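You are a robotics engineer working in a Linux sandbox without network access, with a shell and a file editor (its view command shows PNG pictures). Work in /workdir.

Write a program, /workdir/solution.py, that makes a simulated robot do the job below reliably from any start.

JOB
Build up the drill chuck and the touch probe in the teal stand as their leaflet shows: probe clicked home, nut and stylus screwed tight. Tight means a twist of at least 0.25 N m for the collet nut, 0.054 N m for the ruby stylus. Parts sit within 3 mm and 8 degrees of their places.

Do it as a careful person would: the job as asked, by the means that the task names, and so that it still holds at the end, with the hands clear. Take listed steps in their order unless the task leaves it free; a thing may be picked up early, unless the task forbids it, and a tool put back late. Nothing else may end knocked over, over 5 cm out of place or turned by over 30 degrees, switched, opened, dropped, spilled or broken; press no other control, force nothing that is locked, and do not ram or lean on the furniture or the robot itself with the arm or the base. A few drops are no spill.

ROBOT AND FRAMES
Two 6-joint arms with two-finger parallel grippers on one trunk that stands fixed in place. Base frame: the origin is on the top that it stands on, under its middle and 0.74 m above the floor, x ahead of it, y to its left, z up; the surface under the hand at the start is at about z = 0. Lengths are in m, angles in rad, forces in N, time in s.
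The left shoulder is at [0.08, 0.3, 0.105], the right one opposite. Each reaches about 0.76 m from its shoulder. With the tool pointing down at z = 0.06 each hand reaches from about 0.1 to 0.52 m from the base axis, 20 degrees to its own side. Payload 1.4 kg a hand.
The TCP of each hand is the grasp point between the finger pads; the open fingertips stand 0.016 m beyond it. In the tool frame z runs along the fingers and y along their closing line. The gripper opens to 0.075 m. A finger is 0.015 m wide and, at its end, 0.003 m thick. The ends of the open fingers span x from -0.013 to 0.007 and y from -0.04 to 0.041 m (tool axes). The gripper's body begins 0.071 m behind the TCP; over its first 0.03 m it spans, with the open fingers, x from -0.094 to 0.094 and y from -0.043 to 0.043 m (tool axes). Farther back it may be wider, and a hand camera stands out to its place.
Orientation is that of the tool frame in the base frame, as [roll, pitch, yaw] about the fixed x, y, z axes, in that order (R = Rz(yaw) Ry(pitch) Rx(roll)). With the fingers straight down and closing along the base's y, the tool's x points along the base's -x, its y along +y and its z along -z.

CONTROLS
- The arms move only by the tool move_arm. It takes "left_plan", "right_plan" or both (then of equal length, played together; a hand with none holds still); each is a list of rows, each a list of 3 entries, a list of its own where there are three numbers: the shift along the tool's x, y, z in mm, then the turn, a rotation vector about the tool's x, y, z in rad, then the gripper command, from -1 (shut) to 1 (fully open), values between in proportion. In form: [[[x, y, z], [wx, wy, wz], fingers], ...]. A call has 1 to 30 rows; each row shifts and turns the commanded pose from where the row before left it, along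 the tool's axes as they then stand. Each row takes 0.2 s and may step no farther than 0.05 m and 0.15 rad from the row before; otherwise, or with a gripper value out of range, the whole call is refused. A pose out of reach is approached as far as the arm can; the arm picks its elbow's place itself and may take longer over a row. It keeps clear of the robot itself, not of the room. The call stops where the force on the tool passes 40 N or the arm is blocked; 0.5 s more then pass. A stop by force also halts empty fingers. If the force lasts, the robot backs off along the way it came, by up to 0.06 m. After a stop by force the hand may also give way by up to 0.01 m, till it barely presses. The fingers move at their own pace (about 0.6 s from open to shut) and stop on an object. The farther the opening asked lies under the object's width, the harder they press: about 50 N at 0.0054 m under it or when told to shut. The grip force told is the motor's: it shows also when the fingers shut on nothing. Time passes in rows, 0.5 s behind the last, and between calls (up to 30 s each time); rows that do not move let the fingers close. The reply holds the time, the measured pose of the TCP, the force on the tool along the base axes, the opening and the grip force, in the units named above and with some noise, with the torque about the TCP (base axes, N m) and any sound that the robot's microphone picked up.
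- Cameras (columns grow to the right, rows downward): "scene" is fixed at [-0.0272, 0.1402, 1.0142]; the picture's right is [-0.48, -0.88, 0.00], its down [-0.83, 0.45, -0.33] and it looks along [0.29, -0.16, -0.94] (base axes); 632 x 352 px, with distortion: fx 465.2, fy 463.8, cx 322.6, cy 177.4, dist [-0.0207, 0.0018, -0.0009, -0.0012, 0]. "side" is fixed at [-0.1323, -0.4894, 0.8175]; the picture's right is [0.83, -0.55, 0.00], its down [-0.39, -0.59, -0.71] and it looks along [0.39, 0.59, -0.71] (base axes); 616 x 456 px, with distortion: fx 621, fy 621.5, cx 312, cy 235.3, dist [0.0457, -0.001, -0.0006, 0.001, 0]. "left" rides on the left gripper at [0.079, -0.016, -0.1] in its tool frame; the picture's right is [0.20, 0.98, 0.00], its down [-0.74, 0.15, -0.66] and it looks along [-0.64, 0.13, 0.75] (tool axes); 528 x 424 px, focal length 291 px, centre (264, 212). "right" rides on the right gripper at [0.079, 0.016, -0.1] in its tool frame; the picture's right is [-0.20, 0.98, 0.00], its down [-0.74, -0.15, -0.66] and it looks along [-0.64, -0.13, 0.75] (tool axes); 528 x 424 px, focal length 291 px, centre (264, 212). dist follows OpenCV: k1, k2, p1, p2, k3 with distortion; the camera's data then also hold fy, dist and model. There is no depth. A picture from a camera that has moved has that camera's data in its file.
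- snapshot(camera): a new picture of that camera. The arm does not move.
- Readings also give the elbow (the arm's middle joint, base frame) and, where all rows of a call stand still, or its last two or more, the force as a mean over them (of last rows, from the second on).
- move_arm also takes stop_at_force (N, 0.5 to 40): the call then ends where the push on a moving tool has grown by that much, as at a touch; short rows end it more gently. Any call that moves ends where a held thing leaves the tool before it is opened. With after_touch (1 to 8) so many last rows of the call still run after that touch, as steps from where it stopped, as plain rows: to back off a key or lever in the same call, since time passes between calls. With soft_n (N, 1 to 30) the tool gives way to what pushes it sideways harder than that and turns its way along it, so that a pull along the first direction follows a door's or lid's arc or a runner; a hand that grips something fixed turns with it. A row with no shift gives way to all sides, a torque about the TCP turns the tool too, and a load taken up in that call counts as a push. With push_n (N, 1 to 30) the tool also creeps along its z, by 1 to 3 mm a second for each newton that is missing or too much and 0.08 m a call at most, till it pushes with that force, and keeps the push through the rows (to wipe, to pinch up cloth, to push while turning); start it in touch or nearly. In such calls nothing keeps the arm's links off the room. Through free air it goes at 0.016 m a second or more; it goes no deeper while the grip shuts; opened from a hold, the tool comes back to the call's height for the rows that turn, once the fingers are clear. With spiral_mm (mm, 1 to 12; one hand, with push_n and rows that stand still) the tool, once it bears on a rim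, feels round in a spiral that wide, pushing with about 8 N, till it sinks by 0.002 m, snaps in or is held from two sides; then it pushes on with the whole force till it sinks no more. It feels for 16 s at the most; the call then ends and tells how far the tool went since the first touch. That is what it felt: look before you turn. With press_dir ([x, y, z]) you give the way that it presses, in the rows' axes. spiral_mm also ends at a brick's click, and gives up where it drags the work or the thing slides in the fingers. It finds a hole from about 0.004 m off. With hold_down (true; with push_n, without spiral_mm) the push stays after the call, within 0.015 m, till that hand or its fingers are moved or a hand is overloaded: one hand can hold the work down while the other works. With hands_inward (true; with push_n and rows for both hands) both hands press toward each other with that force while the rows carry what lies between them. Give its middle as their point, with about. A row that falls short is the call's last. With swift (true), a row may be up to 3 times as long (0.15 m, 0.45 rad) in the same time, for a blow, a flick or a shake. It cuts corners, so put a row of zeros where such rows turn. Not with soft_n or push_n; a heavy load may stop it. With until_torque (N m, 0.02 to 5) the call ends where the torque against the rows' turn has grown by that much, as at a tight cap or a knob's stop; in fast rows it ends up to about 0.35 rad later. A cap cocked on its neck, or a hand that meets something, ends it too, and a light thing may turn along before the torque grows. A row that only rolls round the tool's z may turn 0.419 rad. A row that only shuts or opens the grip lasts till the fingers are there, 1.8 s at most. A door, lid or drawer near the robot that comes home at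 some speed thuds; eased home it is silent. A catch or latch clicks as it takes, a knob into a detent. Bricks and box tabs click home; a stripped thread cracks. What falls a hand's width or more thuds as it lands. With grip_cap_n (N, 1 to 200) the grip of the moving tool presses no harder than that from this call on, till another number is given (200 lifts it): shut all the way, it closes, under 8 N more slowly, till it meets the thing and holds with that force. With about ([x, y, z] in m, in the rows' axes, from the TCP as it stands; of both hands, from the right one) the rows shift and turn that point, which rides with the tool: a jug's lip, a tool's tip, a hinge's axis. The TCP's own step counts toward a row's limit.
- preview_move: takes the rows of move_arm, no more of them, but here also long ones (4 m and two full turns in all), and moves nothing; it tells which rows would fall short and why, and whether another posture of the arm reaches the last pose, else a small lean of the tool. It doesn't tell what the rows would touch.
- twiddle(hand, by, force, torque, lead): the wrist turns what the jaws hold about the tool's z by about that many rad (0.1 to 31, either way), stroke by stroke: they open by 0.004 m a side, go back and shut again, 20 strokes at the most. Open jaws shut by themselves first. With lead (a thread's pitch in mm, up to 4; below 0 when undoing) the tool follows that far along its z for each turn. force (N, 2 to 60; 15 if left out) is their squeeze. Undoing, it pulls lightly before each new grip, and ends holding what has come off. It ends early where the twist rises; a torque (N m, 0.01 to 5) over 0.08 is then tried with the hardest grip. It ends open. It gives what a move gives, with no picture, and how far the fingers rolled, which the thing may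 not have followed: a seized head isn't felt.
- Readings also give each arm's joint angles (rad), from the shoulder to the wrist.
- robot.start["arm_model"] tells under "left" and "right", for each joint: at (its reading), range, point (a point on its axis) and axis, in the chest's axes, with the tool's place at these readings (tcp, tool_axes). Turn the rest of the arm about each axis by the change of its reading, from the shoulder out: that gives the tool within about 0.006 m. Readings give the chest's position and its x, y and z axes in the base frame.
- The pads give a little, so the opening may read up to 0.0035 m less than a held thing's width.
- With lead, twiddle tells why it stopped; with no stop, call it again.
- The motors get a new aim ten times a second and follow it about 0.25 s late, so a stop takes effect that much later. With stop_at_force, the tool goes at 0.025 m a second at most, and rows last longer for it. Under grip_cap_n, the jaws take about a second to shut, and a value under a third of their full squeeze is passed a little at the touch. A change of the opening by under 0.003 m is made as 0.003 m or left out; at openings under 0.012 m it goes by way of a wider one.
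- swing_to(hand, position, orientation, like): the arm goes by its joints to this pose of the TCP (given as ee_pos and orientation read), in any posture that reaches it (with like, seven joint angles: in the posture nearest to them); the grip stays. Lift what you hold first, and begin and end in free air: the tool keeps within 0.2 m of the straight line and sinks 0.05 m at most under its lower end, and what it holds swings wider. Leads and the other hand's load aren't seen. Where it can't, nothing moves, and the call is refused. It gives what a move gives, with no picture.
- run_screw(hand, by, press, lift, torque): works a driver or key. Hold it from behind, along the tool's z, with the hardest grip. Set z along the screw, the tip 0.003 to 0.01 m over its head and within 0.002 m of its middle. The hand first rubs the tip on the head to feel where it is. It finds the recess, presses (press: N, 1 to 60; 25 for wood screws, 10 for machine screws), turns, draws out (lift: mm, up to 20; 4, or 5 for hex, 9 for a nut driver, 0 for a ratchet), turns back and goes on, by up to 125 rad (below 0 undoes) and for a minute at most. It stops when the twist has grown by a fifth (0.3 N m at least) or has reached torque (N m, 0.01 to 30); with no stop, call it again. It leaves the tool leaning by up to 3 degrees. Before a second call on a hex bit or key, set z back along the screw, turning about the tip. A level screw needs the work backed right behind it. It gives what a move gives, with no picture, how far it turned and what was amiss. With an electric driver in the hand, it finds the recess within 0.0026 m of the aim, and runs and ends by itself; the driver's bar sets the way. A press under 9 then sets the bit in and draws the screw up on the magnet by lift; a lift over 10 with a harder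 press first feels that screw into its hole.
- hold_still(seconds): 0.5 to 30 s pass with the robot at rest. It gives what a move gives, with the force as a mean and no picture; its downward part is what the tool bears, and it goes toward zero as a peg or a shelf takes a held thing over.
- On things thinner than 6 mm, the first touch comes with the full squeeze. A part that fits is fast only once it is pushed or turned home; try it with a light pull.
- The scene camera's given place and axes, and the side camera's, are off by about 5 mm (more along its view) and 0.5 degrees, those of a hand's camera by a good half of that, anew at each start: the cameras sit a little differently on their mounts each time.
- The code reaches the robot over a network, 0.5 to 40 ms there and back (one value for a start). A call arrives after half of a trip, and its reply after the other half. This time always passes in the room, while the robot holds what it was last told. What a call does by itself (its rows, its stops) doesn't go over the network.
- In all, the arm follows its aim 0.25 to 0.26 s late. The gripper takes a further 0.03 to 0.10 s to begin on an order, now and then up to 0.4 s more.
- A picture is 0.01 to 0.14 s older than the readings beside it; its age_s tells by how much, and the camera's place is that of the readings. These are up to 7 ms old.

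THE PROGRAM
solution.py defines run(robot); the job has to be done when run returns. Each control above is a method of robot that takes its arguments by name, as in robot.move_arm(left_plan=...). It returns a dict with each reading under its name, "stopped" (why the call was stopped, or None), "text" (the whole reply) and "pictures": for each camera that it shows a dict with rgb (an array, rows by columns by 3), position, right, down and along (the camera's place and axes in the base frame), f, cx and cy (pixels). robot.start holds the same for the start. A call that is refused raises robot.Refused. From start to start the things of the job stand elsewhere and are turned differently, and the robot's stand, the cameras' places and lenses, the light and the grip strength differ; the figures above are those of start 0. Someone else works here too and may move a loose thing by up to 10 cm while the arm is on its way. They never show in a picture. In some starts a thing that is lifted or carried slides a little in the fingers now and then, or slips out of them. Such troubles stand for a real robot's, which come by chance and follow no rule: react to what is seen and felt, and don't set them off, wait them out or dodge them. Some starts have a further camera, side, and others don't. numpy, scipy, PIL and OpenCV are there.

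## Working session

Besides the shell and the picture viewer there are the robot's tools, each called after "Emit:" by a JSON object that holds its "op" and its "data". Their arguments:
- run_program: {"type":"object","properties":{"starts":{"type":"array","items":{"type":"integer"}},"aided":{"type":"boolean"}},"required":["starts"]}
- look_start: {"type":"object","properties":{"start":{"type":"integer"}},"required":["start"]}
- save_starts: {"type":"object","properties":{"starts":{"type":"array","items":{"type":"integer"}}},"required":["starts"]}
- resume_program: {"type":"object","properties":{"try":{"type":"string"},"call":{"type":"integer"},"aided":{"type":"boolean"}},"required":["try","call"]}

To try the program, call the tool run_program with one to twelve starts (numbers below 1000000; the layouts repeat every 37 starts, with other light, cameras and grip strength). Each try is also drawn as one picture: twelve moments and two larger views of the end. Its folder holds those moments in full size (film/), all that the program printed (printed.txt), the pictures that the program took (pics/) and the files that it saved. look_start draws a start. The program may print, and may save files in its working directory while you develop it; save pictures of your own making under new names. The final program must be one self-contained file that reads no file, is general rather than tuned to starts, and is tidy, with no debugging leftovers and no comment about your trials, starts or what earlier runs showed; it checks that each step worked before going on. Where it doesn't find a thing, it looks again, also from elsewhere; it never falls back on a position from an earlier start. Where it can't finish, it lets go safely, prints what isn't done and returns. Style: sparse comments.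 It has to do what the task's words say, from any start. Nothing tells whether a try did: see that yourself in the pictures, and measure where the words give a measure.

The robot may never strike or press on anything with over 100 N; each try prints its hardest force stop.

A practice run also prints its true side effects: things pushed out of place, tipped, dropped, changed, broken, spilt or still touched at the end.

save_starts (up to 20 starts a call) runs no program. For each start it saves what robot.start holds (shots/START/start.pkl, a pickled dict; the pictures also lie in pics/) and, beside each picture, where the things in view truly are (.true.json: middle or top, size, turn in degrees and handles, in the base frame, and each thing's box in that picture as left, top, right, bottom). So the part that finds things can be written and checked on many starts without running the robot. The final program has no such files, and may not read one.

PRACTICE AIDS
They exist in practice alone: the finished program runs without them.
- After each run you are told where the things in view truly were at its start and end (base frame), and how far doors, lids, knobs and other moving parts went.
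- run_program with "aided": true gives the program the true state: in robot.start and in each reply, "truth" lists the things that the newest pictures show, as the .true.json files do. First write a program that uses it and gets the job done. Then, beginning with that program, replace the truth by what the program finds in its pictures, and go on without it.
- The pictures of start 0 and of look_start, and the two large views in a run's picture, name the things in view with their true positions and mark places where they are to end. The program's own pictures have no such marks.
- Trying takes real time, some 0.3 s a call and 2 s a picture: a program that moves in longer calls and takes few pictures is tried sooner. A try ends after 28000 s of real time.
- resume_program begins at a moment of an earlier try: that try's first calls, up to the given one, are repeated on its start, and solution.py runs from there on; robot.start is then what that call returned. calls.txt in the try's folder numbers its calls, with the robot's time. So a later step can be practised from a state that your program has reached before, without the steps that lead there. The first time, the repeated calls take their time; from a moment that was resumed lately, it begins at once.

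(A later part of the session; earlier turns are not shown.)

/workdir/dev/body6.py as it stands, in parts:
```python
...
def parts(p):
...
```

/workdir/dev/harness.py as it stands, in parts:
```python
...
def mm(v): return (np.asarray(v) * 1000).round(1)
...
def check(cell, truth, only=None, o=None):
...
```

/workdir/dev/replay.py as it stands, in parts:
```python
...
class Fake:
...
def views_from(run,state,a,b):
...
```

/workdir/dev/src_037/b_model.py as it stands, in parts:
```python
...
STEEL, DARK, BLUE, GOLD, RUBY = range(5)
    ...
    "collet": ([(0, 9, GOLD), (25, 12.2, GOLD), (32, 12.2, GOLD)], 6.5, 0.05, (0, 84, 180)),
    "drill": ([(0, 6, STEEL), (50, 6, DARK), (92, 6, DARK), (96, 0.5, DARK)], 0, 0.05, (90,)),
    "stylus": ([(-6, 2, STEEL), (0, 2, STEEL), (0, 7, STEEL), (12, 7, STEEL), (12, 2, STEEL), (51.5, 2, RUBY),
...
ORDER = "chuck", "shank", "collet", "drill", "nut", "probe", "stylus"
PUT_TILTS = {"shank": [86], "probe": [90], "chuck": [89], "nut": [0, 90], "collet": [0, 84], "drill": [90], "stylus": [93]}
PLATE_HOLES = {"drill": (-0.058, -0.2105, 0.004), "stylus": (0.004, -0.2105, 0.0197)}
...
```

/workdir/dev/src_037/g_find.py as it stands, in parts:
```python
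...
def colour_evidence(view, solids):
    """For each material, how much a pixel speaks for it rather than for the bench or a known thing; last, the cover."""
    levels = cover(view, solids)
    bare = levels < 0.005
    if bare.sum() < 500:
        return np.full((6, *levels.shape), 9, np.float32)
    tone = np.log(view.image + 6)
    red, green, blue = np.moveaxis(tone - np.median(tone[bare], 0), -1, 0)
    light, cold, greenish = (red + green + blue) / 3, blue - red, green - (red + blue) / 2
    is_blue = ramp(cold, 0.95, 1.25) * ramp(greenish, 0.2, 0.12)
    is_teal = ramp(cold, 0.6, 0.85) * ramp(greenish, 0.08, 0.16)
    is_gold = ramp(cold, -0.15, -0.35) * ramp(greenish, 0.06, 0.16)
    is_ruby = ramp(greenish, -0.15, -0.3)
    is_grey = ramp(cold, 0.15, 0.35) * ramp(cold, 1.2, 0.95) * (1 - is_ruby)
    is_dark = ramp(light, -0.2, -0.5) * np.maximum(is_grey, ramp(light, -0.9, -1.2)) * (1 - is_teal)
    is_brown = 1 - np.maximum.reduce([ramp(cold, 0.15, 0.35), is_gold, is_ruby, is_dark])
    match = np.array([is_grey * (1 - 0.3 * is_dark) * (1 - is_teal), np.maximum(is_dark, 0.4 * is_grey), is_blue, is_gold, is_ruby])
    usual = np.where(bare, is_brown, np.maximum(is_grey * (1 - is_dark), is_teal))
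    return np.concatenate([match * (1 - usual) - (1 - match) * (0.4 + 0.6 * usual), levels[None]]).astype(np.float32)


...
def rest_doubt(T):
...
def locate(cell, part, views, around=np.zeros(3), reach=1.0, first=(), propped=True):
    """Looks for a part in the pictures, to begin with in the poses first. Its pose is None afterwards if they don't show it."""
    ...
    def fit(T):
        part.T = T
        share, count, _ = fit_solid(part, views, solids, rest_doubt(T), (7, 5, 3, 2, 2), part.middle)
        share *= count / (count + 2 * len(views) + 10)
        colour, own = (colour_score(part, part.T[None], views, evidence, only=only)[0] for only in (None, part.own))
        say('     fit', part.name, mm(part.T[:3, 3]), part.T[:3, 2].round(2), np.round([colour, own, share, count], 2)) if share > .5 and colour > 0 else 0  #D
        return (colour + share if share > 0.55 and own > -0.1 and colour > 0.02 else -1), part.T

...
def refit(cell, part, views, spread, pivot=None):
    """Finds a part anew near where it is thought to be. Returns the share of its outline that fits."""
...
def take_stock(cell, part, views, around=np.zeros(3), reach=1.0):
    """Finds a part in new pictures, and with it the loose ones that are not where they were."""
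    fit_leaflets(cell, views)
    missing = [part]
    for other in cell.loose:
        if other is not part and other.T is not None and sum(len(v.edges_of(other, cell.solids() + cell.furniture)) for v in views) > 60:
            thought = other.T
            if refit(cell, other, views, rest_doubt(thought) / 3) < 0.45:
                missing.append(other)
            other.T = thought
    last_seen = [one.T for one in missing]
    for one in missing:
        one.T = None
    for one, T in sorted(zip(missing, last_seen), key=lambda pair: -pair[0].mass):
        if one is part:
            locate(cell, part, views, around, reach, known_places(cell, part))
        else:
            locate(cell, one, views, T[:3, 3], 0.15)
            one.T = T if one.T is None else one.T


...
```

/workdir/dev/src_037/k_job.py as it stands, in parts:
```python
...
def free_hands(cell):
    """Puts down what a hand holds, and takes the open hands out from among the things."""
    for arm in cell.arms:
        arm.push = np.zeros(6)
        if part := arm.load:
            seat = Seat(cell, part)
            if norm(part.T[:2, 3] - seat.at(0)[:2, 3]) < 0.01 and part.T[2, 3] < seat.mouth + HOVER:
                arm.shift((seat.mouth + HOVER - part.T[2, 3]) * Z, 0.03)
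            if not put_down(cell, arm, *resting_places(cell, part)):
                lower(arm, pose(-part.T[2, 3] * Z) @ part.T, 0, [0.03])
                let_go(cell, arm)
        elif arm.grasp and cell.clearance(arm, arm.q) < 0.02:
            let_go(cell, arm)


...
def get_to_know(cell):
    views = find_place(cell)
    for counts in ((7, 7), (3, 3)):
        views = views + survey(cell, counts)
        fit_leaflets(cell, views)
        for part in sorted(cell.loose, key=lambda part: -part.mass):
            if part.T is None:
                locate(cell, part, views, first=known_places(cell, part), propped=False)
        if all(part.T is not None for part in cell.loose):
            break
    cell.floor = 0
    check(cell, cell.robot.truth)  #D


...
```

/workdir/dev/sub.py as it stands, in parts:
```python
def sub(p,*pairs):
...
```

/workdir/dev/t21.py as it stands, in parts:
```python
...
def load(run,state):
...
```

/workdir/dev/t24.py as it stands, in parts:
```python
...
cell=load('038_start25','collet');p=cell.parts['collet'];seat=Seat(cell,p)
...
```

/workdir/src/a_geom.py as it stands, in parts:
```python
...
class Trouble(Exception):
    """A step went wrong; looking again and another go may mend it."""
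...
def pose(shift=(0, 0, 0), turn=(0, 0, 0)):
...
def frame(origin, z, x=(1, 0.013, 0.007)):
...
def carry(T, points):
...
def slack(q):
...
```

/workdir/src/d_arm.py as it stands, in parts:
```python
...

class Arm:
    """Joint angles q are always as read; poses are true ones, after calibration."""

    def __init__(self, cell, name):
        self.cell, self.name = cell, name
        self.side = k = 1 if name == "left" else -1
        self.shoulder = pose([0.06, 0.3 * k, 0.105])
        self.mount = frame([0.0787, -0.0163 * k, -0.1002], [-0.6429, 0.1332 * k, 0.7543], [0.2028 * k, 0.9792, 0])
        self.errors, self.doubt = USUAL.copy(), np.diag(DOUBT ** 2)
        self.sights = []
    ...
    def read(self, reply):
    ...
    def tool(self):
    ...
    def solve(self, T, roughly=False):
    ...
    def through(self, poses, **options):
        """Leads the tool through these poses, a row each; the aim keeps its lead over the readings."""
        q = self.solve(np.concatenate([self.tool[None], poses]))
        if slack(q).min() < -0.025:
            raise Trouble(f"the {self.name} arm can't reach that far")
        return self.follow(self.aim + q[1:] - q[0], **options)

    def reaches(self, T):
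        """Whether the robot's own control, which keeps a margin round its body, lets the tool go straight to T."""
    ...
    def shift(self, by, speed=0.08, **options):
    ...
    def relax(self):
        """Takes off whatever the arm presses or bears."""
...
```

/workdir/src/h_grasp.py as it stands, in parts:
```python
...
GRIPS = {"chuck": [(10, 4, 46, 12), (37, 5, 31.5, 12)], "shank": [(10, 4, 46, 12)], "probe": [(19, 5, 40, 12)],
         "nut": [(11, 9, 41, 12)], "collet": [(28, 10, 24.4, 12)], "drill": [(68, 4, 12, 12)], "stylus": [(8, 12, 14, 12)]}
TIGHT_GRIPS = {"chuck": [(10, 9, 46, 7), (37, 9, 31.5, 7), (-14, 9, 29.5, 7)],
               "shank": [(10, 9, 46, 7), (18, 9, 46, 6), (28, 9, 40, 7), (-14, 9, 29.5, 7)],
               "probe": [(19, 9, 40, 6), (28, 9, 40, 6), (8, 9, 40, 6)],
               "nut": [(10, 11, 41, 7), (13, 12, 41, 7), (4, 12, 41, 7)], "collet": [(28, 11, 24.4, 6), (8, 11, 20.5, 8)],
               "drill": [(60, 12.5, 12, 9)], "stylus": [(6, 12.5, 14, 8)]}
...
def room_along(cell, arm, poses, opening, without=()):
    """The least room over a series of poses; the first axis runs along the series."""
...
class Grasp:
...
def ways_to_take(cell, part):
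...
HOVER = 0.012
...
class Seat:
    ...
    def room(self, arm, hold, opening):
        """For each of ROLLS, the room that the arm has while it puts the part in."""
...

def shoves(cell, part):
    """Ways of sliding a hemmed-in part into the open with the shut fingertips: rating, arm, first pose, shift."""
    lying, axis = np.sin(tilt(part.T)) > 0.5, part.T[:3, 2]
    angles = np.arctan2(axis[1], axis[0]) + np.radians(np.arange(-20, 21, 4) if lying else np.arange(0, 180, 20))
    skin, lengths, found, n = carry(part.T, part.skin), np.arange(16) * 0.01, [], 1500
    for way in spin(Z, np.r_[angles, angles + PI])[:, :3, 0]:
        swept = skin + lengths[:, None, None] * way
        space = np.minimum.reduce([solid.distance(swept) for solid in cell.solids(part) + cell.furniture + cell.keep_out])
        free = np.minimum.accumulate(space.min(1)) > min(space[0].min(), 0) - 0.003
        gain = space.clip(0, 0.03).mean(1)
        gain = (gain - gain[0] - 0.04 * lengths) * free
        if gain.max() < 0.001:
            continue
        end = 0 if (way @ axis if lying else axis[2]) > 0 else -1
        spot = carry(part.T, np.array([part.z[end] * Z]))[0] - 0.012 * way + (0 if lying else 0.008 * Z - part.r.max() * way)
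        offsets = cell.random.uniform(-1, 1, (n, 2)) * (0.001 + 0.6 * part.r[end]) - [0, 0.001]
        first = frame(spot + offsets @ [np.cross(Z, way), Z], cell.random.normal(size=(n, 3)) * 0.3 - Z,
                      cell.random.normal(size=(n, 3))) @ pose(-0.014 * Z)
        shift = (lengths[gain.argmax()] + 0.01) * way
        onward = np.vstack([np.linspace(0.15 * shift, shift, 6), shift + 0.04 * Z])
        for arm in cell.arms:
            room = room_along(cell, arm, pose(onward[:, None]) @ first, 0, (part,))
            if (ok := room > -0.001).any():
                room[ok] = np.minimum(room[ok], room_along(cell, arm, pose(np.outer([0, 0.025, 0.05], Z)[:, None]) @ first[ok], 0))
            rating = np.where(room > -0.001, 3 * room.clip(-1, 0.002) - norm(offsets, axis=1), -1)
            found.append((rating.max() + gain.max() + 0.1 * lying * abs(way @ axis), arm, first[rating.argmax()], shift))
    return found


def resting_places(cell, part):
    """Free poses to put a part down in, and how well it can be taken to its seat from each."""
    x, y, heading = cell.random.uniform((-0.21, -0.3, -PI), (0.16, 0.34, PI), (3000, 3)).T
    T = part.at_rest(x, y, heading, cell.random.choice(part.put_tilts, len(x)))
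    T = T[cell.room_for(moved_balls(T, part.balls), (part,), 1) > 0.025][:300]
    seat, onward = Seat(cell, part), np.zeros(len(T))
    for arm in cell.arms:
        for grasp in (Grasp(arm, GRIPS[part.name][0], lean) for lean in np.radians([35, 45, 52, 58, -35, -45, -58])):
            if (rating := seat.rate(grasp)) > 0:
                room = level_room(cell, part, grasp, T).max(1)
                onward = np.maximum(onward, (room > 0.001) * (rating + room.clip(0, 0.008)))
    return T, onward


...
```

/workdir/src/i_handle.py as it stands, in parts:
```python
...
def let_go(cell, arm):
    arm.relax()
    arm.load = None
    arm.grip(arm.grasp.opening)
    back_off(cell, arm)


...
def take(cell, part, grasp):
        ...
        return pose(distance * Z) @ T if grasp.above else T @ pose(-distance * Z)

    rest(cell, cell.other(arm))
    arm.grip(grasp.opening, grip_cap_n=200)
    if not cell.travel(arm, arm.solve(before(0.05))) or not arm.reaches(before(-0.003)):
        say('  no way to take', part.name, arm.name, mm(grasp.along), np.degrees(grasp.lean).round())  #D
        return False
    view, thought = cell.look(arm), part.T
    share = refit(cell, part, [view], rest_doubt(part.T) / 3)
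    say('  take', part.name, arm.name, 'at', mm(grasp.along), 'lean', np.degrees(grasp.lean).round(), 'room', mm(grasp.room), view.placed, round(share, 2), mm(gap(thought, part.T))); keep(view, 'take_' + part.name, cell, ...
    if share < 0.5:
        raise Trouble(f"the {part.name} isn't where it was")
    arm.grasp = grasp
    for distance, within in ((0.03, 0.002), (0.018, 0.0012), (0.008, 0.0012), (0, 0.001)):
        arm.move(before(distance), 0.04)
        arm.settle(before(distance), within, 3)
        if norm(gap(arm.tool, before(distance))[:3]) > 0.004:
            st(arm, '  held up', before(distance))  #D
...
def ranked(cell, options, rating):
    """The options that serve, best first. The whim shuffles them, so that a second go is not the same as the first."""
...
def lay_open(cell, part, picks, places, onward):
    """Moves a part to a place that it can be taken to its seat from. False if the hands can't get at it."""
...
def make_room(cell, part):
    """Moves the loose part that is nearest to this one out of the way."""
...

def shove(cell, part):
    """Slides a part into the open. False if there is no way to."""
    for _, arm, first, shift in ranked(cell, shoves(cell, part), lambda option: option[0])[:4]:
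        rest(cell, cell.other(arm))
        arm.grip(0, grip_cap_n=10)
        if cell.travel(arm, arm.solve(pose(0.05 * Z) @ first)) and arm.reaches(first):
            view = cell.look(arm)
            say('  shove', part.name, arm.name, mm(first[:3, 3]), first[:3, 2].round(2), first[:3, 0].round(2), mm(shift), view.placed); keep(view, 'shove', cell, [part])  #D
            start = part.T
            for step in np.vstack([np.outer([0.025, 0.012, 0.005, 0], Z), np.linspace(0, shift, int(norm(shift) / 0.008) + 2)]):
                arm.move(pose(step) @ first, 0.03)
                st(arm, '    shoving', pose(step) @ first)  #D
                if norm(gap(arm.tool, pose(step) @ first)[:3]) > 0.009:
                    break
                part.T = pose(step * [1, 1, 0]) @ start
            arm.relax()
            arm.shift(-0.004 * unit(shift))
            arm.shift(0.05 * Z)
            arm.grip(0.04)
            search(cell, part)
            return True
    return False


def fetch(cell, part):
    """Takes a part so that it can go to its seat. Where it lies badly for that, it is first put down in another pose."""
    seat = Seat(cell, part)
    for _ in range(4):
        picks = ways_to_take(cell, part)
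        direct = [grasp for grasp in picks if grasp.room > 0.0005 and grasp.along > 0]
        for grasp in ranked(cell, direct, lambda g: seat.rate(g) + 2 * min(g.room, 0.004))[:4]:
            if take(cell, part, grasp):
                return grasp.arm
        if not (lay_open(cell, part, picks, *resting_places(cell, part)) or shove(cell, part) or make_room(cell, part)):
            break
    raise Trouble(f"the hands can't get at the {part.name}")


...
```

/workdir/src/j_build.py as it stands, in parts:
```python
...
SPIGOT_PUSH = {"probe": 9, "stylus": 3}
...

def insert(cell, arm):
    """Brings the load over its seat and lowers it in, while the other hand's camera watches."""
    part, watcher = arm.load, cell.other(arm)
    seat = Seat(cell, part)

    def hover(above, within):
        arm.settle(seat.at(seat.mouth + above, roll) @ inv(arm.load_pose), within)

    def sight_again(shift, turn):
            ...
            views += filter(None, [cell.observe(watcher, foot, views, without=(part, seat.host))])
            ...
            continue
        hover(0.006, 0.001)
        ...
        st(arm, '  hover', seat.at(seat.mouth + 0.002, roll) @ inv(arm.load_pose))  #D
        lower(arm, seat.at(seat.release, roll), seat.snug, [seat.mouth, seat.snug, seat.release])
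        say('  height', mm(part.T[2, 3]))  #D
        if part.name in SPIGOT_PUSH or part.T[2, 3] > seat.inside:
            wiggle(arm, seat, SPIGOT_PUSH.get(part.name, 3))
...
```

```bash
cd /workdir && cp -r src dev/src_038 && head -60 runs/038_start23/dev.txt | cut -c1-170; python dev/t26.py; cat dev/lib.py; ls runs/038_start23 | head -30
```

```text
  leaflet [168.5 -10.2   1.4]
  leaflet [ 157.9 -552.2    2.7]
  leaflet [168.4 -10.   -0.1]
  leaflet [ 158.7 -551.9    0.6]
     fit chuck [130.2 116.6  21.4] [0.98 0.15 0.12] [   0.39    0.48    0.7  2463.  ]
     fit chuck [-17.2 250.9  21.4] [-0.75 -0.66 -0.  ] [   0.38    0.46    0.67 1311.  ]
     fit chuck [130.2 116.7  21.2] [0.98 0.15 0.12] [   0.38    0.46    0.7  2455.  ]
     fit chuck [-16.6 251.4  21.5] [-0.73 -0.68  0.05] [   0.33    0.45    0.55 1308.  ]
     fit chuck [130.3 116.5  21.7] [0.98 0.14 0.13] [   0.37    0.46    0.71 2467.  ]
     fit chuck [130.3 116.5  21.7] [0.98 0.14 0.13] [   0.37    0.46    0.7  2467.  ]
     fit chuck [134.7 117.9  20.4] [0.98 0.15 0.1 ] [   0.39    0.46    0.51 2369.  ]
     fit chuck [130.2 116.7  21.4] [0.98 0.15 0.12] [   0.38    0.47    0.7  2466.  ]
     fit chuck [130.6 117.   21. ] [0.98 0.15 0.11] [   0.38    0.46    0.67 2418.  ]
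     fit chuck [-17.3 250.9  21.4] [-0.75 -0.66  0.  ] [   0.38    0.47    0.67 1303.  ]
     fit shank [-19.2 246.8  23. ] [-0.74 -0.68 -0.02] [   0.42   -0.11    0.53 1155.  ]
     fit shank [-17.3 250.9  21.3] [-0.75 -0.66 -0.  ] [   0.34   -0.17    0.62 1219.  ]
     fit shank [-17.2 251.   21.2] [-0.75 -0.66 -0.  ] [   0.39   -0.12    0.62 1225.  ]
     fit shank [-17.2 250.9  21.3] [-0.75 -0.66 -0.  ] [   0.38   -0.12    0.63 1216.  ]
     fit probe [113.9 -16.2  19.9] [-0.34  0.94 -0.02] [   0.34    0.29    0.8  1123.  ]
     fit probe [114.  -16.1  19.8] [-0.35  0.94 -0.02] [   0.34    0.29    0.81 1119.  ]
     fit probe [113.9 -16.2  19.9] [-0.34  0.94 -0.02] [   0.34    0.29    0.8  1129.  ]
     fit probe [113.9 -16.2  19.9] [-0.34  0.94 -0.02] [   0.34    0.29    0.8  1123.  ]
     fit probe [114.  -16.1  19.8] [-0.35  0.94 -0.02] [   0.34    0.29    0.8  1125.  ]
     fit nut [-35.5 238.7  21.5] [ 0.83  0.56 -0.04] [  0.35   0.44   0.53 504.  ]
     fit nut [   3.7 -149.    20.2] [0. 0. 1.] [   0.35    0.38    0.88 1105.  ]
     fit nut [   3.8 -149.1   38.1] [ 0.    0.01 -1.  ] [  0.35   0.38   0.67 932.  ]
     fit nut [-36.2 236.8  23.2] [ 0.76  0.65 -0.03] [  0.36   0.45   0.55 524.  ]
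     fit nut [-33.6 239.7  22.1] [0.76 0.65 0.02] [  0.36   0.44   0.53 541.  ]
     fit collet [ 124.8 -104.5   -0.2] [-0.01  0.    1.  ] [  0.28   0.41   0.82 623.  ]
     fit collet [108.2 -98.2  10.8] [ 0.91 -0.39  0.11] [  0.13   0.15   0.51 640.  ]
     fit collet [ 124.9 -104.2   -0.2] [-0.01 -0.01  1.  ] [  0.26   0.38   0.82 623.  ]
     fit collet [ 124.7 -104.5   -0.2] [-0.  0.  1.] [  0.28   0.4    0.82 623.  ]
     fit collet [ 126.8 -106.3   28.1] [-0.    0.02 -1.  ] [  0.18   0.21   0.56 532.  ]
     fit collet [ 127.7 -105.1   33.2] [-0.  0. -1.] [  0.29   0.34   0.55 633.  ]
     fit drill [ -58.1 -210.7    4.8] [ 0. -0.  1.] [  0.08   0.12   0.81 598.  ]
     fit stylus [   4.1 -210.7   21.1] [0. 0. 1.] [  0.23   0.49   0.83 581.  ]
  leaflet [168.3 -10.2   0.2]
  leaflet [ 158.5 -552.     0.7]
     fit shank [-16.4 250.3  20.1] [-0.73 -0.68 -0.03] [   0.39   -0.1     0.57 1319.  ]
     fit shank [-20.3 247.7  21.8] [-0.76 -0.65 -0.02] [   0.35   -0.13    0.53 1297.  ]
     fit shank [-17.5 250.7  21.4] [-0.75 -0.66  0.01] [   0.34   -0.16    0.63 1352.  ]
     fit shank [-17.4 250.7  21.4] [-0.75 -0.66  0.  ] [   0.34   -0.16    0.64 1344.  ]
     fit shank [-17.3 250.8  21.3] [-0.75 -0.66  0.  ] [   0.33   -0.16    0.63 1355.  ]
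     fit shank [-20.3 248.1  21.2] [-0.76 -0.65 -0.04] [   0.35   -0.13    0.54 1320.  ]
    shank true [114.  113.5  20. ] 84 9.0 mine-true (array([-118.5,  147.8,    0.6]), 92)
    probe true [108.   -1.5  20. ] 90 110.0 mine-true (array([ 0.3,  0.8, -0.5]), 91)
    chuck true [-11.  255.5  22. ] 90 -141.0 mine-true (array([ 132.2, -140.2,   -1.7]), 83)
    nut true [   4.  -148.5   32. ] 0 -96.0 mine-true (array([-0.3, -0.5, -0.3]), 0)
    collet true [ 124.  -104.5   16. ] 0 -27.0 mine-true (array([ 0.6,  0. , -0.2]), 0)
    drill true [ -58.  -210.5   52. ] 0 -90.0 mine-true (array([ 0. , -0.4,  0.8]), 0)
    stylus true [   4.  -210.5   47. ] 0 -90.0 mine-true (array([ 0.1, -0.2,  0.6]), 0)
state before_rescue clock 219.1
===== chuck 219.1 80 541
state before_chuck clock 219.1
  take chuck left at 10.0 lean 105.0 room 3.8 False 0.69 [-1.4 -0.9  0.4 -2.4 11.1  6.3]
  at tcp [134.7 117.4  24.8] miss [-0.3 -0.3  0.7 -0.5 -2.5 -2.1] lag [ 2.   1.4 -3.5  1.2 -2.8 -3.3] [0.8 0.2 0.5] F [-1.8  1.   0.2] open 58.1
  shut tcp [134.7 117.3  24.8] miss [-0.3 -0.2  0.7 -0.7 -4.7 -0.7] lag [ 1.7 -0.4 -1.3 -1.5 -2.2 -1.4] [0.8 0.1 0.6] F [-1.5 -0.9  0.8] open 45.1
  hold chuck False 0.7 [-0.6  0.1  1.5 -1.3  4.2  6.6]
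  put down [134.8 247.5  23. ] [-0.14  0.99  0.02] 16.5
  hold chuck False 0.66 [ 0.1 -0.3  0.1 -6.9 -1.   2.3]
chuck true 68 colour [0.27 0.33 0.47] own [0.25 0.37 0.56] share [0.55 0.61 0.73]
     false 24 colour [0.32 0.42 0.46] own [0.52 0.62 0.66] share [0.55 0.63 0.7 ]
shank true 56 colour [0.21 0.29 0.54] own [-0.39  0.07  0.47] share [0.61 0.67 0.77]
     false 2 colour [0.26 0.36 0.39] own [0.11 0.29 0.33] share [0.56 0.61 0.62]
probe true 55 colour [0.02 0.14 0.44] own [0.14 0.23 0.48] share [0.68 0.75 0.81]
nut true 48 colour [0.29 0.37 0.55] own [0.35 0.42 0.6 ] share [0.5  0.51 0.86]
     false 2 colour [0.36 0.37 0.37] own [0.44 0.45 0.45] share [0.58 0.61 0.62]
collet true 46 colour [0.13 0.18 0.41] own [0.02 0.23 0.44] share [0.51 0.6  0.8 ]
drill true 57 colour [0.02 0.08 0.16] own [-0.19 -0.02  0.22] share [0.51 0.6  0.76]
     false 18 colour [0.16 0.34 0.42] own [0.2  0.42 0.57] share [0.58 0.66 0.77]
stylus true 40 colour [0.08 0.1  0.22] own [-0.01  0.06  0.41] share [0.61 0.66 0.8 ]
     false 2 colour [0.01 0.02 0.02] own [0. 0. 0.] share [0.57 0.61 0.62]
import sys,glob,pickle,json,time,os
for f in sorted(glob.glob('/workdir/src/[a-z]_*.py')): exec(compile(open(f).read(),f,'exec'))
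np.set_printoptions(precision=4,suppress=True,linewidth=200)
LAY=pickle.load(open('/workdir/dev/layouts.pkl','rb'))
def origin(start): return np.array([.257,[t for t in LAY[start%37] if t['name']=='twist drill'][0]['centre'][1]+.2105,0])
def draw(v,pts=(),sc=2,col=(0,0,255),im=None,gamma=.8):
    if im is None: im=cv2.resize((255*(v.rgb[...,::-1]/255)**gamma).astype(np.uint8),None,fx=sc,fy=sc,interpolation=cv2.INTER_CUBIC)
    if len(pts):
        for x,y in v.project(np.asarray(pts)[:,:3]): cv2.circle(im,(int(round(((x+.5)*sc-.5)*16)),int(round(((y+.5)*sc-.5)*16))),14,col,-1,cv2.LINE_AA,4)
    return im
def mont(ims,cols,name='/workdir/tmp/m.png'):
    h=max(i.shape[0] for i in ims);w=max(i.shape[1] for i in ims)
    ims=[cv2.copyMakeBorder(i,0,h-i.shape[0],0,w-i.shape[1],cv2.BORDER_CONSTANT) for i in ims]
    while len(ims)%cols: ims.append(ims[0]*0)
    cv2.imwrite(name,np.vstack([np.hstack(ims[r:r+cols]) for r in range(0,len(ims),cols)]))
def shot(i): return pickle.load(open(f'/workdir/shots/{i}/start.pkl','rb'))
exec(open('/workdir/dev/harness.py').read().replace("open('dev.txt', 'w')",'sys.stdout'))
001_take_chuck.jpg
002_hold_chuck.jpg
003_hold_chuck.jpg
004_laid_chuck.jpg
005_take_chuck.jpg
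006_take_chuck.jpg
007_take_chuck.jpg
008_take_chuck.jpg
009_take_chuck.jpg
before_chuck.pkl
before_rescue.pkl
calls.txt
dev.txt
film
film.png
log.pkl
pics
printed.txt
solution.py
```

```bash
cd /workdir && grep -n -v "fit " runs/038_start5/dev.txt | cut -c1-200 | sed -n 10,75p; grep -h "  height" runs/03[3-8]_*/dev.txt | awk '{print $2}' | grep -v '\[' | sort -n | tr '\n' ' '
```

```text
36:    drill true [ -58.  -210.5   52. ] 0 -90.0 mine-true (array([-0.1, -0.6,  0.5]), 0)
37:    stylus true [   4.  -210.5   47. ] 0 -90.0 mine-true (array([ 0.1, -0.4,  0.1]), 0)
38:state before_rescue clock 130.5
39:===== chuck 130.5 57 465
40:state before_chuck clock 130.5
41:  take chuck left at 10.0 lean 90.0 room 1.9 False 0.76 [-1.3  1.1  0.2  2.8  5.4  0.2]
42:  at tcp [104.4  15.4  26.4] miss [ 0.9  0.1  0.1 -0.1 -1.  -0.3] lag [ 4.7  6.2  0.3 -6.2 -4.9 -1.8] [ 0.9  0.4 -2.4] F [-4.8  1.4 -0.4] open 58.1
43:  shut tcp [104.9  15.6  26.7] miss [ 0.5 -0.1 -0.2  0.8  0.5  1.7] lag [ 3.8  7.6 -0.1 -4.5 -5.   1.2] [ 0.4  0.2 -2.7] F [-1.1  0.1  1.7] open 45.5
44:TROUBLE chuck 180.0 the chuck slipped out of the fingers
45: search chuck [0.0978 0.0228 0.0764]
46:  leaflet [156.2  57.6   1.1]
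47:  leaflet [ 156.9 -552.4    3.4]
54:    shank true [-31.  248.5  20. ] 84 169.0 mine-true (array([ 1.4, -0.7,  1.7]), 89)
55:    probe true [-94.   33.5  20. ] 90 5.0 mine-true (array([ 0.4,  0.9, -0.5]), 91)
56:    chuck true [95.  29.5 19. ] 76 150.0 mine-true (array([ 0.1,  0.8, -0.5]), 76)
57:    nut true [  -4.  -153.5   32. ] 0 -91.0 mine-true (array([-0.2, -0.5, -0.4]), 0)
58:    collet true [107.  -72.5  16. ] 0 -148.0 mine-true (array([0.1, 0.5, 0.1]), 0)
59:    drill true [ -58.  -210.5   52. ] 0 -90.0 mine-true (array([-0.1, -0.6,  0.5]), 0)
60:    stylus true [   4.  -210.5   47. ] 0 -90.0 mine-true (array([ 0.1, -0.4,  0.1]), 0)
61:  take chuck right at 37.0 lean 80.0 room 5.8 False 0.65 [-0.3 -0.5  0.   3.2  6.   0.9]
62:  at tcp [128.1   8.3  34. ] miss [ 1.4 -2.2 -0.9 -4.3  1.4 -2.2] lag [-5.5  2.5 -2.7  1.8 -4.6  2.7] [ 3.4 -2.2 -0.9] F [ 1.1  0.8 -3.5] open 43.9
63:  shut tcp [128.7   7.4  33.3] miss [ 0.8 -1.3 -0.1 -4.3  1.8 -1.4] lag [ 0.2  3.3 -7.4  5.7 -4.9  0.7] [ 0.9  0.  -0.1] F [6.1 5.7 2.4] open 30.4
64:  hold chuck False 0.63 [ 0.9 -1.   0.9  8.2 24.3 20.6]
65:  hold chuck False 0.73 [-0.2  0.5  0.5 29.  18.4 -0.2]
66:  sight 2 0.71 [ 1.5  0.2 -1.2  8.4  2.9 -0.1]
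67:    chuck true [  0.   48.5 162. ] 3 -88.0 mine-true (array([0.7, 0.4, 0.2]), 3)
68:  sight 1 0.76 [ 0.   0.3 -0.   1.9  2.1 -0. ]
69:    chuck true [  0.   46.5 152. ] 0 -88.0 mine-true (array([ 0.3,  0.6, -0.4]), 0)
70:  hover tcp [  1.8  43.  195.1] miss [-0.3 -0.   0.1  2.3  0.1  3.2] lag [ 0.2 -1.3 -9.  21.8 -5.4 12.4] [ 0.1 -0.6  1.2] F [ 0.2  0.5 -5.2] open 30.4
71:     low [ 0.2 -0.2 72.9] [-0.8  1.8] 0.9 [ 2.4  2.6 -4.5]
72:     low [ 0.6  0.7 69.9] [-3.  -3.1] 0.6 [ 0.2 -1.  -2.2]
73:     low [-0.4 -0.6 67.9] [-0.6  1.9] 1.4 [-7.9 -7.2 -7. ]
74:     low [ 0.1 -0.2 67.6] [-2.6 -0.1] 3.9 [-8.7 -8.2 -6.5]
75:     low [ 0.2  0.3 65.7] [-3.5 -6.3] 4.8 [ 6.3  5.  -2.7]
76:  height 151.7
77:  wiggled [  5.6  -2.2 106.8] [-1.2  0.6 -5. ]
78:  hold chuck False 0.65 [ -4.8   5.3  -0.9 130.3  83.1 -23.7]
79:  sight 0 0.0 [ 0.  0.  0. -0.  0. -0.]
80:    chuck true [ 2.  46.5 84. ] 7 -90.0 mine-true (array([0.9, 1.2, 4.7]), 8)
81:  sight 0 0.0 [ 0.  0.  0. -0.  0. -0.]
82:    chuck true [ 2.  46.5 84. ] 7 -90.0 mine-true (array([0.9, 1.2, 4.7]), 8)
83:  hold chuck False 0.68 [ -4.6   6.   -2.3 149.8 102.2 -24.2]
84:  sight 0 0.0 [ 0.  0.  0.  0. -0. -0.]
85:    chuck true [ 2.  45.5 84. ] 7 -87.0 mine-true (array([0.4, 0.6, 4.3]), 7)
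86:  sight 0 0.0 [ 0.  0.  0.  0. -0. -0.]
87:    chuck true [ 2.  45.5 84. ] 7 -87.0 mine-true (array([0.4, 0.6, 4.3]), 7)
88:TROUBLE chuck 344.9 the right arm can't reach that far
89:TROUBLE chuck 344.9 the right arm can't reach that far
90:TROUBLE chuck 344.9 the right arm can't reach that far
91:TROUBLE chuck 344.9 the right arm can't reach that far
92:END 344.9 163 745
88.0 88.2 88.6 88.8 88.8 88.8 88.9 88.9 88.9 88.9 89.0 89.0 89.0 89.0 89.0 89.1 89.1 89.1 89.1 89.1 89.1 89.2 89.2 89.2 89.2 89.2 89.2 89.2 89.3 89.3 89.3 89.3 89.3 89.3 89.4 89.4 89.4 89.4 89.4 89.5 89.5 89.6 89.6 89.6 89.7 89.7 89.8 90.7 91.7 108.4 108.4 108.4 108.5 108.5 108.5 108.6 108.6 108.7 108.8 108.8 108.8 108.9 109.0 109.0 109.2 109.6 109.7 110.7 110.9 110.9 111.6 111.8 112.2 112.6 112.8 112.8 112.9 113.2 113.3 113.4 113.5 113.6 113.7 113.7 113.7 113.8 113.8 114.1 114.1 114.1 114.4 114.7 115.2 118.4 118.5 118.6 118.8 121.2 123.6 124.1 124.5 124.6 124.7 124.8 125.3 125.4 125.7 125.8 125.9 126.0 126.1 126.1 126.2 126.3 126.4 126.5 126.5 126.6 126.6 126.7 126.7 126.7 126.7 126.7 126.9 126.9 127.0 127.1 127.1 127.1 127.4 127.7 127.8 128.1 135.0 137.6 138.4 139.6 139.9 145.6 146.3 147.2 151.2 151.7 156.3 162.5 162.7 162.8 162.8 162.9 163.1 163.3 163.6 163.6 163.8 164.1 164.8 164.8 165.2 165.5 165.7 165.8 165.8 165.8 166.5 
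```

```bash
cd /workdir && cat > tmp/e1.py <<'EOF'
exec(open('dev/sub.py').read())
sub('src/b_model.py',
 ('(96, 0.5, DARK)], 0, 0.05, (90,)),','(96, 0.5, DARK)], 0, 0.05, (90, 0)),'),
 ('PUT_TILTS = {','SEEK_ORDER = "shank", "chuck", "probe", "nut", "collet", "drill", "stylus"\nPUT_TILTS = {'))
sub('src/g_find.py',
 ('    return np.concatenate([match * (1 - usual) - (1 - match) * (0.4 + 0.6 * usual), levels[None]]).astype(np.float32)',
  '    return np.concatenate([match * (1 - usual) - (1 - match) * (0.4 + 0.6 * np.maximum(usual, is_blue)), levels[None]]).astype(np.float32)'),
 ('        return (colour + share if share > 0.55 and own > -0.1 and colour > 0.02 else -1), part.T',
  '        likely = share > 0.55 and own > (0 if part.own == BLUE else -0.1) and colour > 0.02\n        return (share + 0.7 * colour + 0.3 * own if likely else -1), part.T'),
 ('key=lambda pair: -pair[0].mass):','key=lambda pair: SEEK_ORDER.index(pair[0].name)):'))
sub('src/k_job.py',
 ('        for part in sorted(cell.loose, key=lambda part: -part.mass):','        for part in map(cell.parts.get, SEEK_ORDER):'),
 ('                arm.shift((seat.mouth + HOVER - part.T[2, 3]) * Z, 0.03)\n','                draw_out(cell, arm, seat)\n'))
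sub('src/d_arm.py',
 ('''        q = self.solve(np.concatenate([self.tool[None], poses]))
        if slack(q).min() < -0.025:
''','''        q = self.solve(np.concatenate([self.tool[None], poses]))
        if not in_range(q):
'''),
 ('''        if slack(q).min() < -0.025:
            return False''','''        if not in_range(q):
            return False'''),
 ('class Arm:\n','''def in_range(path):
    """Whether a path keeps within the joints' range, or no farther beyond it than it begins."""
    return not np.isnan(path).any() and slack(path).min() > min(slack(path[0]), 0) - 0.025


class Arm:
'''))
sub('src/j_build.py',
 ('''def insert(cell, arm):''','''def draw_out(cell, arm, seat):
    """Lifts the load clear of its seat, or lets go of it if it sticks there."""
    part, aim = arm.load, arm.load.T[2, 3]
    arm.relax()
    arm.bearing = 1.0
    while part.T[2, 3] < seat.mouth + 0.004:
        aim += 0.008
        if aim > part.T[2, 3] + 0.03 or not arm.reaches(pose(0.008 * Z) @ arm.tool):
            let_go(cell, arm)
            raise Trouble(f"the {part.name} sticks in its seat")
        arm.shift(0.008 * Z, 0.03)


def insert(cell, arm):'''),
 ('[seat.mouth, seat.snug, seat.release])','[seat.mouth, seat.snug, seat.release], 0.004 if seat.host else 0.011)'),
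 ('        if part.name in SPIGOT_PUSH or part.T[2, 3] > seat.inside:','        if part.name in SPIGOT_PUSH or seat.host and part.T[2, 3] > seat.inside:'),
 ('''        arm.relax()
        arm.bearing = 1.0
        arm.shift((seat.mouth + 0.004 - part.T[2, 3]) * Z, 0.03)
''','''        draw_out(cell, arm, seat)
'''))
sub('src/i_handle.py',
 ('''    share = refit(cell, part, [view], rest_doubt(part.T) / 3)
''','''    share = refit(cell, part, [view], rest_doubt(thought) / 3)
    if share < 0.5:
        part.T = thought
        share = refit(cell, part, [view], rest_doubt(thought) * 3) - 0.05
'''),
 ('''    for _, arm, first, shift in ranked(cell, shoves(cell, part), lambda option: option[0])[:4]:''',
  '''    for _, arm, first, shift in ranked(cell, shoves(cell, part, drag), lambda option: option[0])[:4]:'''),
 ('def shove(cell, part):','def shove(cell, part, drag=False):'),
 ('''        if not (lay_open(cell, part, picks, *resting_places(cell, part)) or shove(cell, part) or make_room(cell, part)):
''','''        if not (lay_open(cell, part, picks, *resting_places(cell, part)) or shove(cell, part) or make_room(cell, part)
                or shove(cell, part, drag=True)):
'''))
sub('src/h_grasp.py',
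 ('''def shoves(cell, part):
    """Ways of sliding a hemmed-in part into the open with the shut fingertips: rating, arm, first pose, shift."""
''','''def shoves(cell, part, drag):
    """Ways of moving a hemmed-in part into the open with the shut fingertips, set behind it or, to drag it, on its top.

    Each is a rating, the arm, its first pose and the shift.
    """
'''),
 ('''        first = frame(spot + offsets @ [np.cross(Z, way), Z], cell.random.normal(size=(n, 3)) * 0.3 - Z,
''','''        if drag:
            spot, offsets = np.r_[carry(part.T, part.centre)[0, :2], skin[:, 2].max() - 0.002], offsets * [0.3, 0]
        first = frame(spot + offsets @ [np.cross(Z, way), Z], cell.random.normal(size=(n, 3)) * (0.6 if drag else 0.3) - Z,
'''),
 ('''                room[ok] = np.minimum(room[ok], room_along(cell, arm, pose(np.outer([0, 0.025, 0.05], Z)[:, None]) @ first[ok], 0))
''','''                down = pose(np.outer([0.05, 0.025, 0.01 * drag], Z)[:, None]) @ first[ok]
                room[ok] = np.minimum(room[ok], room_along(cell, arm, down, 0))
'''),
 ('''    seat, onward = Seat(cell, part), np.zeros(len(T))
    for arm in cell.arms:
        for grasp in (Grasp(arm, GRIPS[part.name][0], lean) for lean in np.radians([35, 45, 52, 58, -35, -45, -58])):
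''','''    seat, onward, thin = Seat(cell, part), np.zeros(len(T)), part.name in PLATE_HOLES
    leans = np.radians([35, 45, 52, 58, -35, -45, -58] + [65, 72, 80, 90, -72, -90] * thin)
    for arm in cell.arms:
        for grasp in (Grasp(arm, (TIGHT_GRIPS if thin else GRIPS)[part.name][0], lean) for lean in leans):
'''))
EOF
python tmp/e1.py && ./build.sh x0 && cat dev/t24.py && cat dev/t19.py | head -30; ls dev
```

```text
2244 solution.py
__name__='x';exec(open('/workdir/dev/t21.py').read())
cell=load('038_start25','collet');p=cell.parts['collet'];seat=Seat(cell,p)
print(mm(carry(inv(cell.robot_pose),p.T[None,:3,3])))
leans=np.radians(np.arange(-80,81,5));rolls=np.radians(np.arange(-180,180,5))
for arm in cell.arms:
  for grip in [(28,11,24.4,6),(26,15,24,6),(23,19,24,6),(20,23,24,6),(17,27,24,6)]:
    along,depth,width,play=np.array(grip)*MM
    gw=grip_width(p,grip_pose(0.,leans,along,depth));ok=(gw>width-.0015)
    G=grip_pose(rolls,leans[ok][:,None],along,depth);room=room_at(cell,arm,p.T@G,width+play,(p,))
    i,j=np.unravel_index(room.argmax(),room.shape);T=p.T@G[i,j];q=arm.solve(T)
    print(arm.name,grip,np.degrees(leans[ok][i]).round(),mm(gw[ok][i]),mm(room.max()),T[:3,2].round(2),T[:3,0].round(2),q.round(2),'read-true',mm((cell.robot_pose@arm.shoulder@chain(np.nan_to_num(q))[-1])[:3,3]-T[:3,3]))
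exec(open('/workdir/dev/lib.py').read())
def P(r,s): return pose(r[s+'_ee_pos'],Rotation.from_euler('xyz',r[s+'_orientation']).as_rotvec())
for run in sys.argv[1:]:
    L=pickle.load(open(f'/workdir/runs/{run}/log.pkl','rb'));C={s:P(L[0][2],s) for s in('left','right')};out=[]
    for i,(n,k,r) in enumerate(L):
        if n!='move_arm': continue
        s='left' if 'left_plan' in k else 'right'
        for row in k[s+'_plan']: C[s]=C[s]@pose(np.array(row[0])*MM,row[1])
        g=gap(P(r,s),C[s])
        if r['stopped'] or 'out of reach' in r['text']:
            print(run,i,s,mm(g),(r['stopped'] or '')[:70]);break
        out.append((round(norm(g[:3])*1000,1),round(norm(g[3:]),3),i))
    print(run,sorted(out)[-4:],sorted(out,key=lambda o:o[1])[-2:])
D.pkl
D2.pkl
D3.pkl
G.pkl
G2.pkl
armfit.py
armfit2.py
body.py
body2.py
body3.py
body4.py
body5.py
body6.py
closeups.py
cmd.py
cmd2.py
crop.py
dead.py
det.py
e1.py
e2.py
e3.py
exp_head.py
geo_fix.py
geo_fix2.py
geo_parts.py
h.py
h_grasp_with_shove.txt
harness.py
kin.py
kin0.py
kinlib.py
lay.py
layouts.pkl
leaf.py
lg.py
lib.py
m.py
mkD.py
mont.py
o1.py
o2.py
o3.py
ortho0.py
recal.py
replay.py
resid.py
resid2.py
resid3.py
resid4.py
resid5.py
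resid6.py
resid7.py
resid8.py
scenefit.py
shape.py
shape2.py
src_036
src_037
src_038
stops.py
sub.py
t1.py
t10.py
t11.py
t12.py
t13.py
t14.py
t15.py
t16.py
t17.py
t18.py
t19.py
t2.py
t20.py
t21.py
t22.py
t23.py
t24.py
t25.py
t26.py
t3.py
t4.py
t5.py
t6.py
t7.py
t8.py
t9.py
two.py
vis0.py
w.py
x0.py
x1.py
x2.py
x3.py
x4.py
x5.py
x6.py
x7.py
```

```bash
cd /workdir && cat > dev/t27.py <<'EOF'
exec(open('/workdir/dev/replay.py').read())
cell,V,truth=views_from('038_start23','rescue',0,60)
V=[v for v in V if v.placed];print(len(V))
for order in (('shank','chuck'),('chuck','shank')):
    for n in order: cell.parts[n].T=None
    for n in order: locate(cell,cell.parts[n],V,propped=False)
    check(cell,truth,order)
EOF
cat > dev/t28.py <<'EOF'
__name__='x';exec(open('/workdir/dev/t21.py').read())
cell=load('038_start25','collet');p=cell.parts['collet']
print(mm(carry(inv(cell.robot_pose),p.T[None,:3,3])), len(ways_to_take(cell,p)))
for drag in (False,True):
    t0=time.time();S=ranked(cell,shoves(cell,p,drag),lambda o:o[0]);print(drag,len(S),time.time()-t0)
    for s in S[:5]: print(round(s[0],4),s[1].name,mm(s[3]),s[2][:3,2].round(2),s[2][:3,0].round(2),s[1].solve(s[2]).round(2))
EOF
(python dev/t27.py > tmp/t27.txt 2>&1 &) ; python dev/t28.py; sleep 45; cat tmp/t27.txt; head -40 dev/t17.py dev/t20.py dev/t22.py
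```

```text
[[ 123.4 -231.6    0.6]] 0
False 0 3.4317684173583984
True 1 4.242029190063477
0.0001 left [ 22.3 -20.1   0. ] [-0.52 -0.58 -0.62] [-0.55  0.79 -0.28] [-1.19  0.8  -0.3  -1.05 -0.83  0.38]
14
     fit shank [130.1 116.9  20.9] [0.98 0.15 0.11] [   0.54    0.44    0.77 1827.  ]
     fit shank [130.  116.9  20.9] [0.98 0.15 0.11] [   0.54    0.44    0.77 1824.  ]
     fit shank [130.  116.9  20.9] [0.98 0.15 0.11] [   0.54    0.45    0.77 1822.  ]
     fit shank [130.1 116.9  20.9] [0.98 0.15 0.11] [   0.54    0.45    0.77 1824.  ]
     fit shank [130.1 116.9  20.8] [0.98 0.16 0.11] [   0.54    0.46    0.78 1825.  ]
     fit shank [130.1 116.9  20.8] [0.98 0.16 0.11] [   0.54    0.46    0.77 1826.  ]
     fit shank [130.1 116.9  20.9] [0.98 0.16 0.11] [   0.54    0.46    0.77 1825.  ]
     fit shank [130.1 116.9  20.8] [0.98 0.16 0.11] [   0.54    0.44    0.77 1827.  ]
     fit chuck [-17.3 250.9  21.4] [-0.75 -0.66 -0.  ] [   0.38    0.46    0.65 1015.  ]
     fit chuck [-17.4 250.7  21.4] [-0.75 -0.66  0.01] [   0.38    0.46    0.65 1008.  ]
     fit chuck [-17.3 250.9  21.4] [-0.75 -0.66 -0.  ] [   0.38    0.48    0.65 1014.  ]
     fit chuck [-17.3 250.8  21.4] [-0.75 -0.66  0.  ] [   0.39    0.48    0.65 1010.  ]
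     fit chuck [-17.4 250.8  21.3] [-0.75 -0.66  0.  ] [   0.39    0.48    0.65 1006.  ]
     fit chuck [-17.6 250.6  21.3] [-0.75 -0.66  0.02] [   0.37    0.46    0.64 1013.  ]
    shank true [114.  113.5  20. ] 84 9.0 mine-true (array([ 0.2,  0.9, -1. ]), 84)
    chuck true [-11.  255.5  22. ] 90 -141.0 mine-true (array([ 0.6,  1.4, -0.6]), 90)
     fit chuck [-17.3 250.9  21.4] [-0.75 -0.66 -0.  ] [   0.38    0.48    0.65 1014.  ]
     fit chuck [130.2 116.6  21.6] [0.98 0.15 0.13] [   0.35    0.47    0.72 1965.  ]
     fit chuck [130.2 116.7  21.3] [0.98 0.15 0.12] [   0.35    0.46    0.71 1952.  ]
     fit chuck [130.2 116.5  21.8] [0.98 0.14 0.13] [   0.35    0.47    0.72 1958.  ]
     fit chuck [149.2 120.5  23. ] [-0.98 -0.19 -0.07] [   0.27    0.46    0.51 1875.  ]
     fit chuck [-17.2 250.9  21.4] [-0.75 -0.66 -0.  ] [   0.38    0.48    0.65 1015.  ]
     fit chuck [-17.3 250.9  21.4] [-0.75 -0.66 -0.  ] [   0.38    0.48    0.65 1015.  ]
     fit shank [-17.2 251.   21.3] [-0.75 -0.66 -0.01] [  0.4   -0.13   0.59 946.  ]
    shank true [114.  113.5  20. ] 84 9.0 mine-true None
    chuck true [-11.  255.5  22. ] 90 -141.0 mine-true (array([ 132.2, -140.3,   -1.6]), 83)
==> dev/t17.py <==
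exec(open('/workdir/dev/lib.py').read())
cell,ex=restore(None,f'/workdir/runs/033_start29/before_chuck.pkl');p=cell.parts['probe']
cell.keep_out=[Solid(cones=[(0, 0, 560, 900, 170, 170), *[(60, y, 0, 100, 62, 62) for y in (-300, 300)]], T=cell.robot_pose)]
for q in cell.parts.values(): print(q.name,mm(q.T[:3,3]),q.T[:3,2])
for depth in (.016,.02,.023):
  for off in (-.004,0,.003,.007):
   for lean in (PI/2,-PI/2):
    R=np.radians(np.arange(-180,180,3))
    T=p.T@grip_pose(R,lean,.0165,depth,True)@pose([off-.003,0,0])
    ok=T[:,2,2]<-.6
    T=T[ok]
    b=hand_balls(.065,1)
    geo=cell.room_for(moved_balls(T,b),(p,))
    i=geo.argmax();B=moved_balls(T[i],b);d=np.array([cell.room_for(x[None],(p,)) for x in B]);print(depth,off,mm(geo[i]),T[i,:3,2],[ (a.name,mm(room_at(cell,a,T[i][None],.065,(p,)))) for a in cell.arms[:1]],mm(b[d.argmin()]),mm(B[d.argmin()]))

==> dev/t20.py <==
exec(open('/workdir/dev/lib.py').read())
import re
rows=[]
for f in sorted(glob.glob('/workdir/runs/03[1-7]_*/log.pkl')):
    L=pickle.load(open(f,'rb'));last=None
    for i,(n,k,r) in enumerate(L):
        if 'left_ee_pos' in r: last=r
        if n=='preview_move':
            name='left' if 'left_plan' in k else 'right';side=1 if name=='left' else -1
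            if len(k[name+'_plan'])!=1: continue
            row=k[name+'_plan'][0]
            T=pose(last[name+'_ee_pos'],Rotation.from_euler('xyz',last[name+'_orientation']).as_rotvec())
            m=re.search(r"robot's body; short by ([\d.]+) m",r['text'])
            short=float(m.group(1)) if m else 0
            if 'fall short' in r['text'] and not m: continue
            d=np.array(row[0])*MM;T=T@pose(d*(1-short/norm(d)),row[1])
            sh=pose([.06,.3*side,.105]);q=joints_for(inv(sh)@T)
            if np.isnan(q).any(): continue
            op=last[name+'_opening']
            H=moved_balls(T,hand_balls(op,side));F=[sh@x for x in chain(q)]
            Lk=np.concatenate([moved_balls(F[j],b) for j,b in LINK_BALLS.items()])
            def near(B):
                d=np.hypot(B[:,0],B[:,1])-B[:,3];j=d.argmin();return mm(d[j]),mm(B[j,:3])
            nf=2*len(FINGER)
            box=carry(T,grid(np.linspace(-.094,.094,9),np.linspace(-.043,.043,5),[-.071,-.101]));bd=np.hypot(box[:,0],box[:,1])
            a=(near(H[:nf]),near(H[nf:nf+len(PALM)]),near(H[nf+len(PALM):]),near(Lk))
            if short or np.hypot(*T[:2,3])<.105: print(f[14:25],i,name,'SHORT' if short else 'ok   ',mm(np.hypot(*T[:2,3])),T[:3,2].round(2),T[:3,0].round(2),mm(op),mm(T[:3,3]),'fing',*a[0],'palm',*a[1],'cam',*a[2],'link',a[3][0])

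==> dev/t22.py <==
__name__='x';exec(open('/workdir/dev/t21.py').read())
for gone in (['nut'],['probe'],['nut','probe']):
  for run,x,y,h in (('037_start3',.02,-.1165,-2),('037_start3',.02,-.1195,180),('037_start3',0,-.11,180)):
    cell=load(run,'drill');p=cell.parts['drill'];p.T=lay(p,x,y,np.radians(h),PI/2);print(gone,run,x,y,h)
    for g in gone: cell.parts[g].T=None
    trial(cell,p)
```

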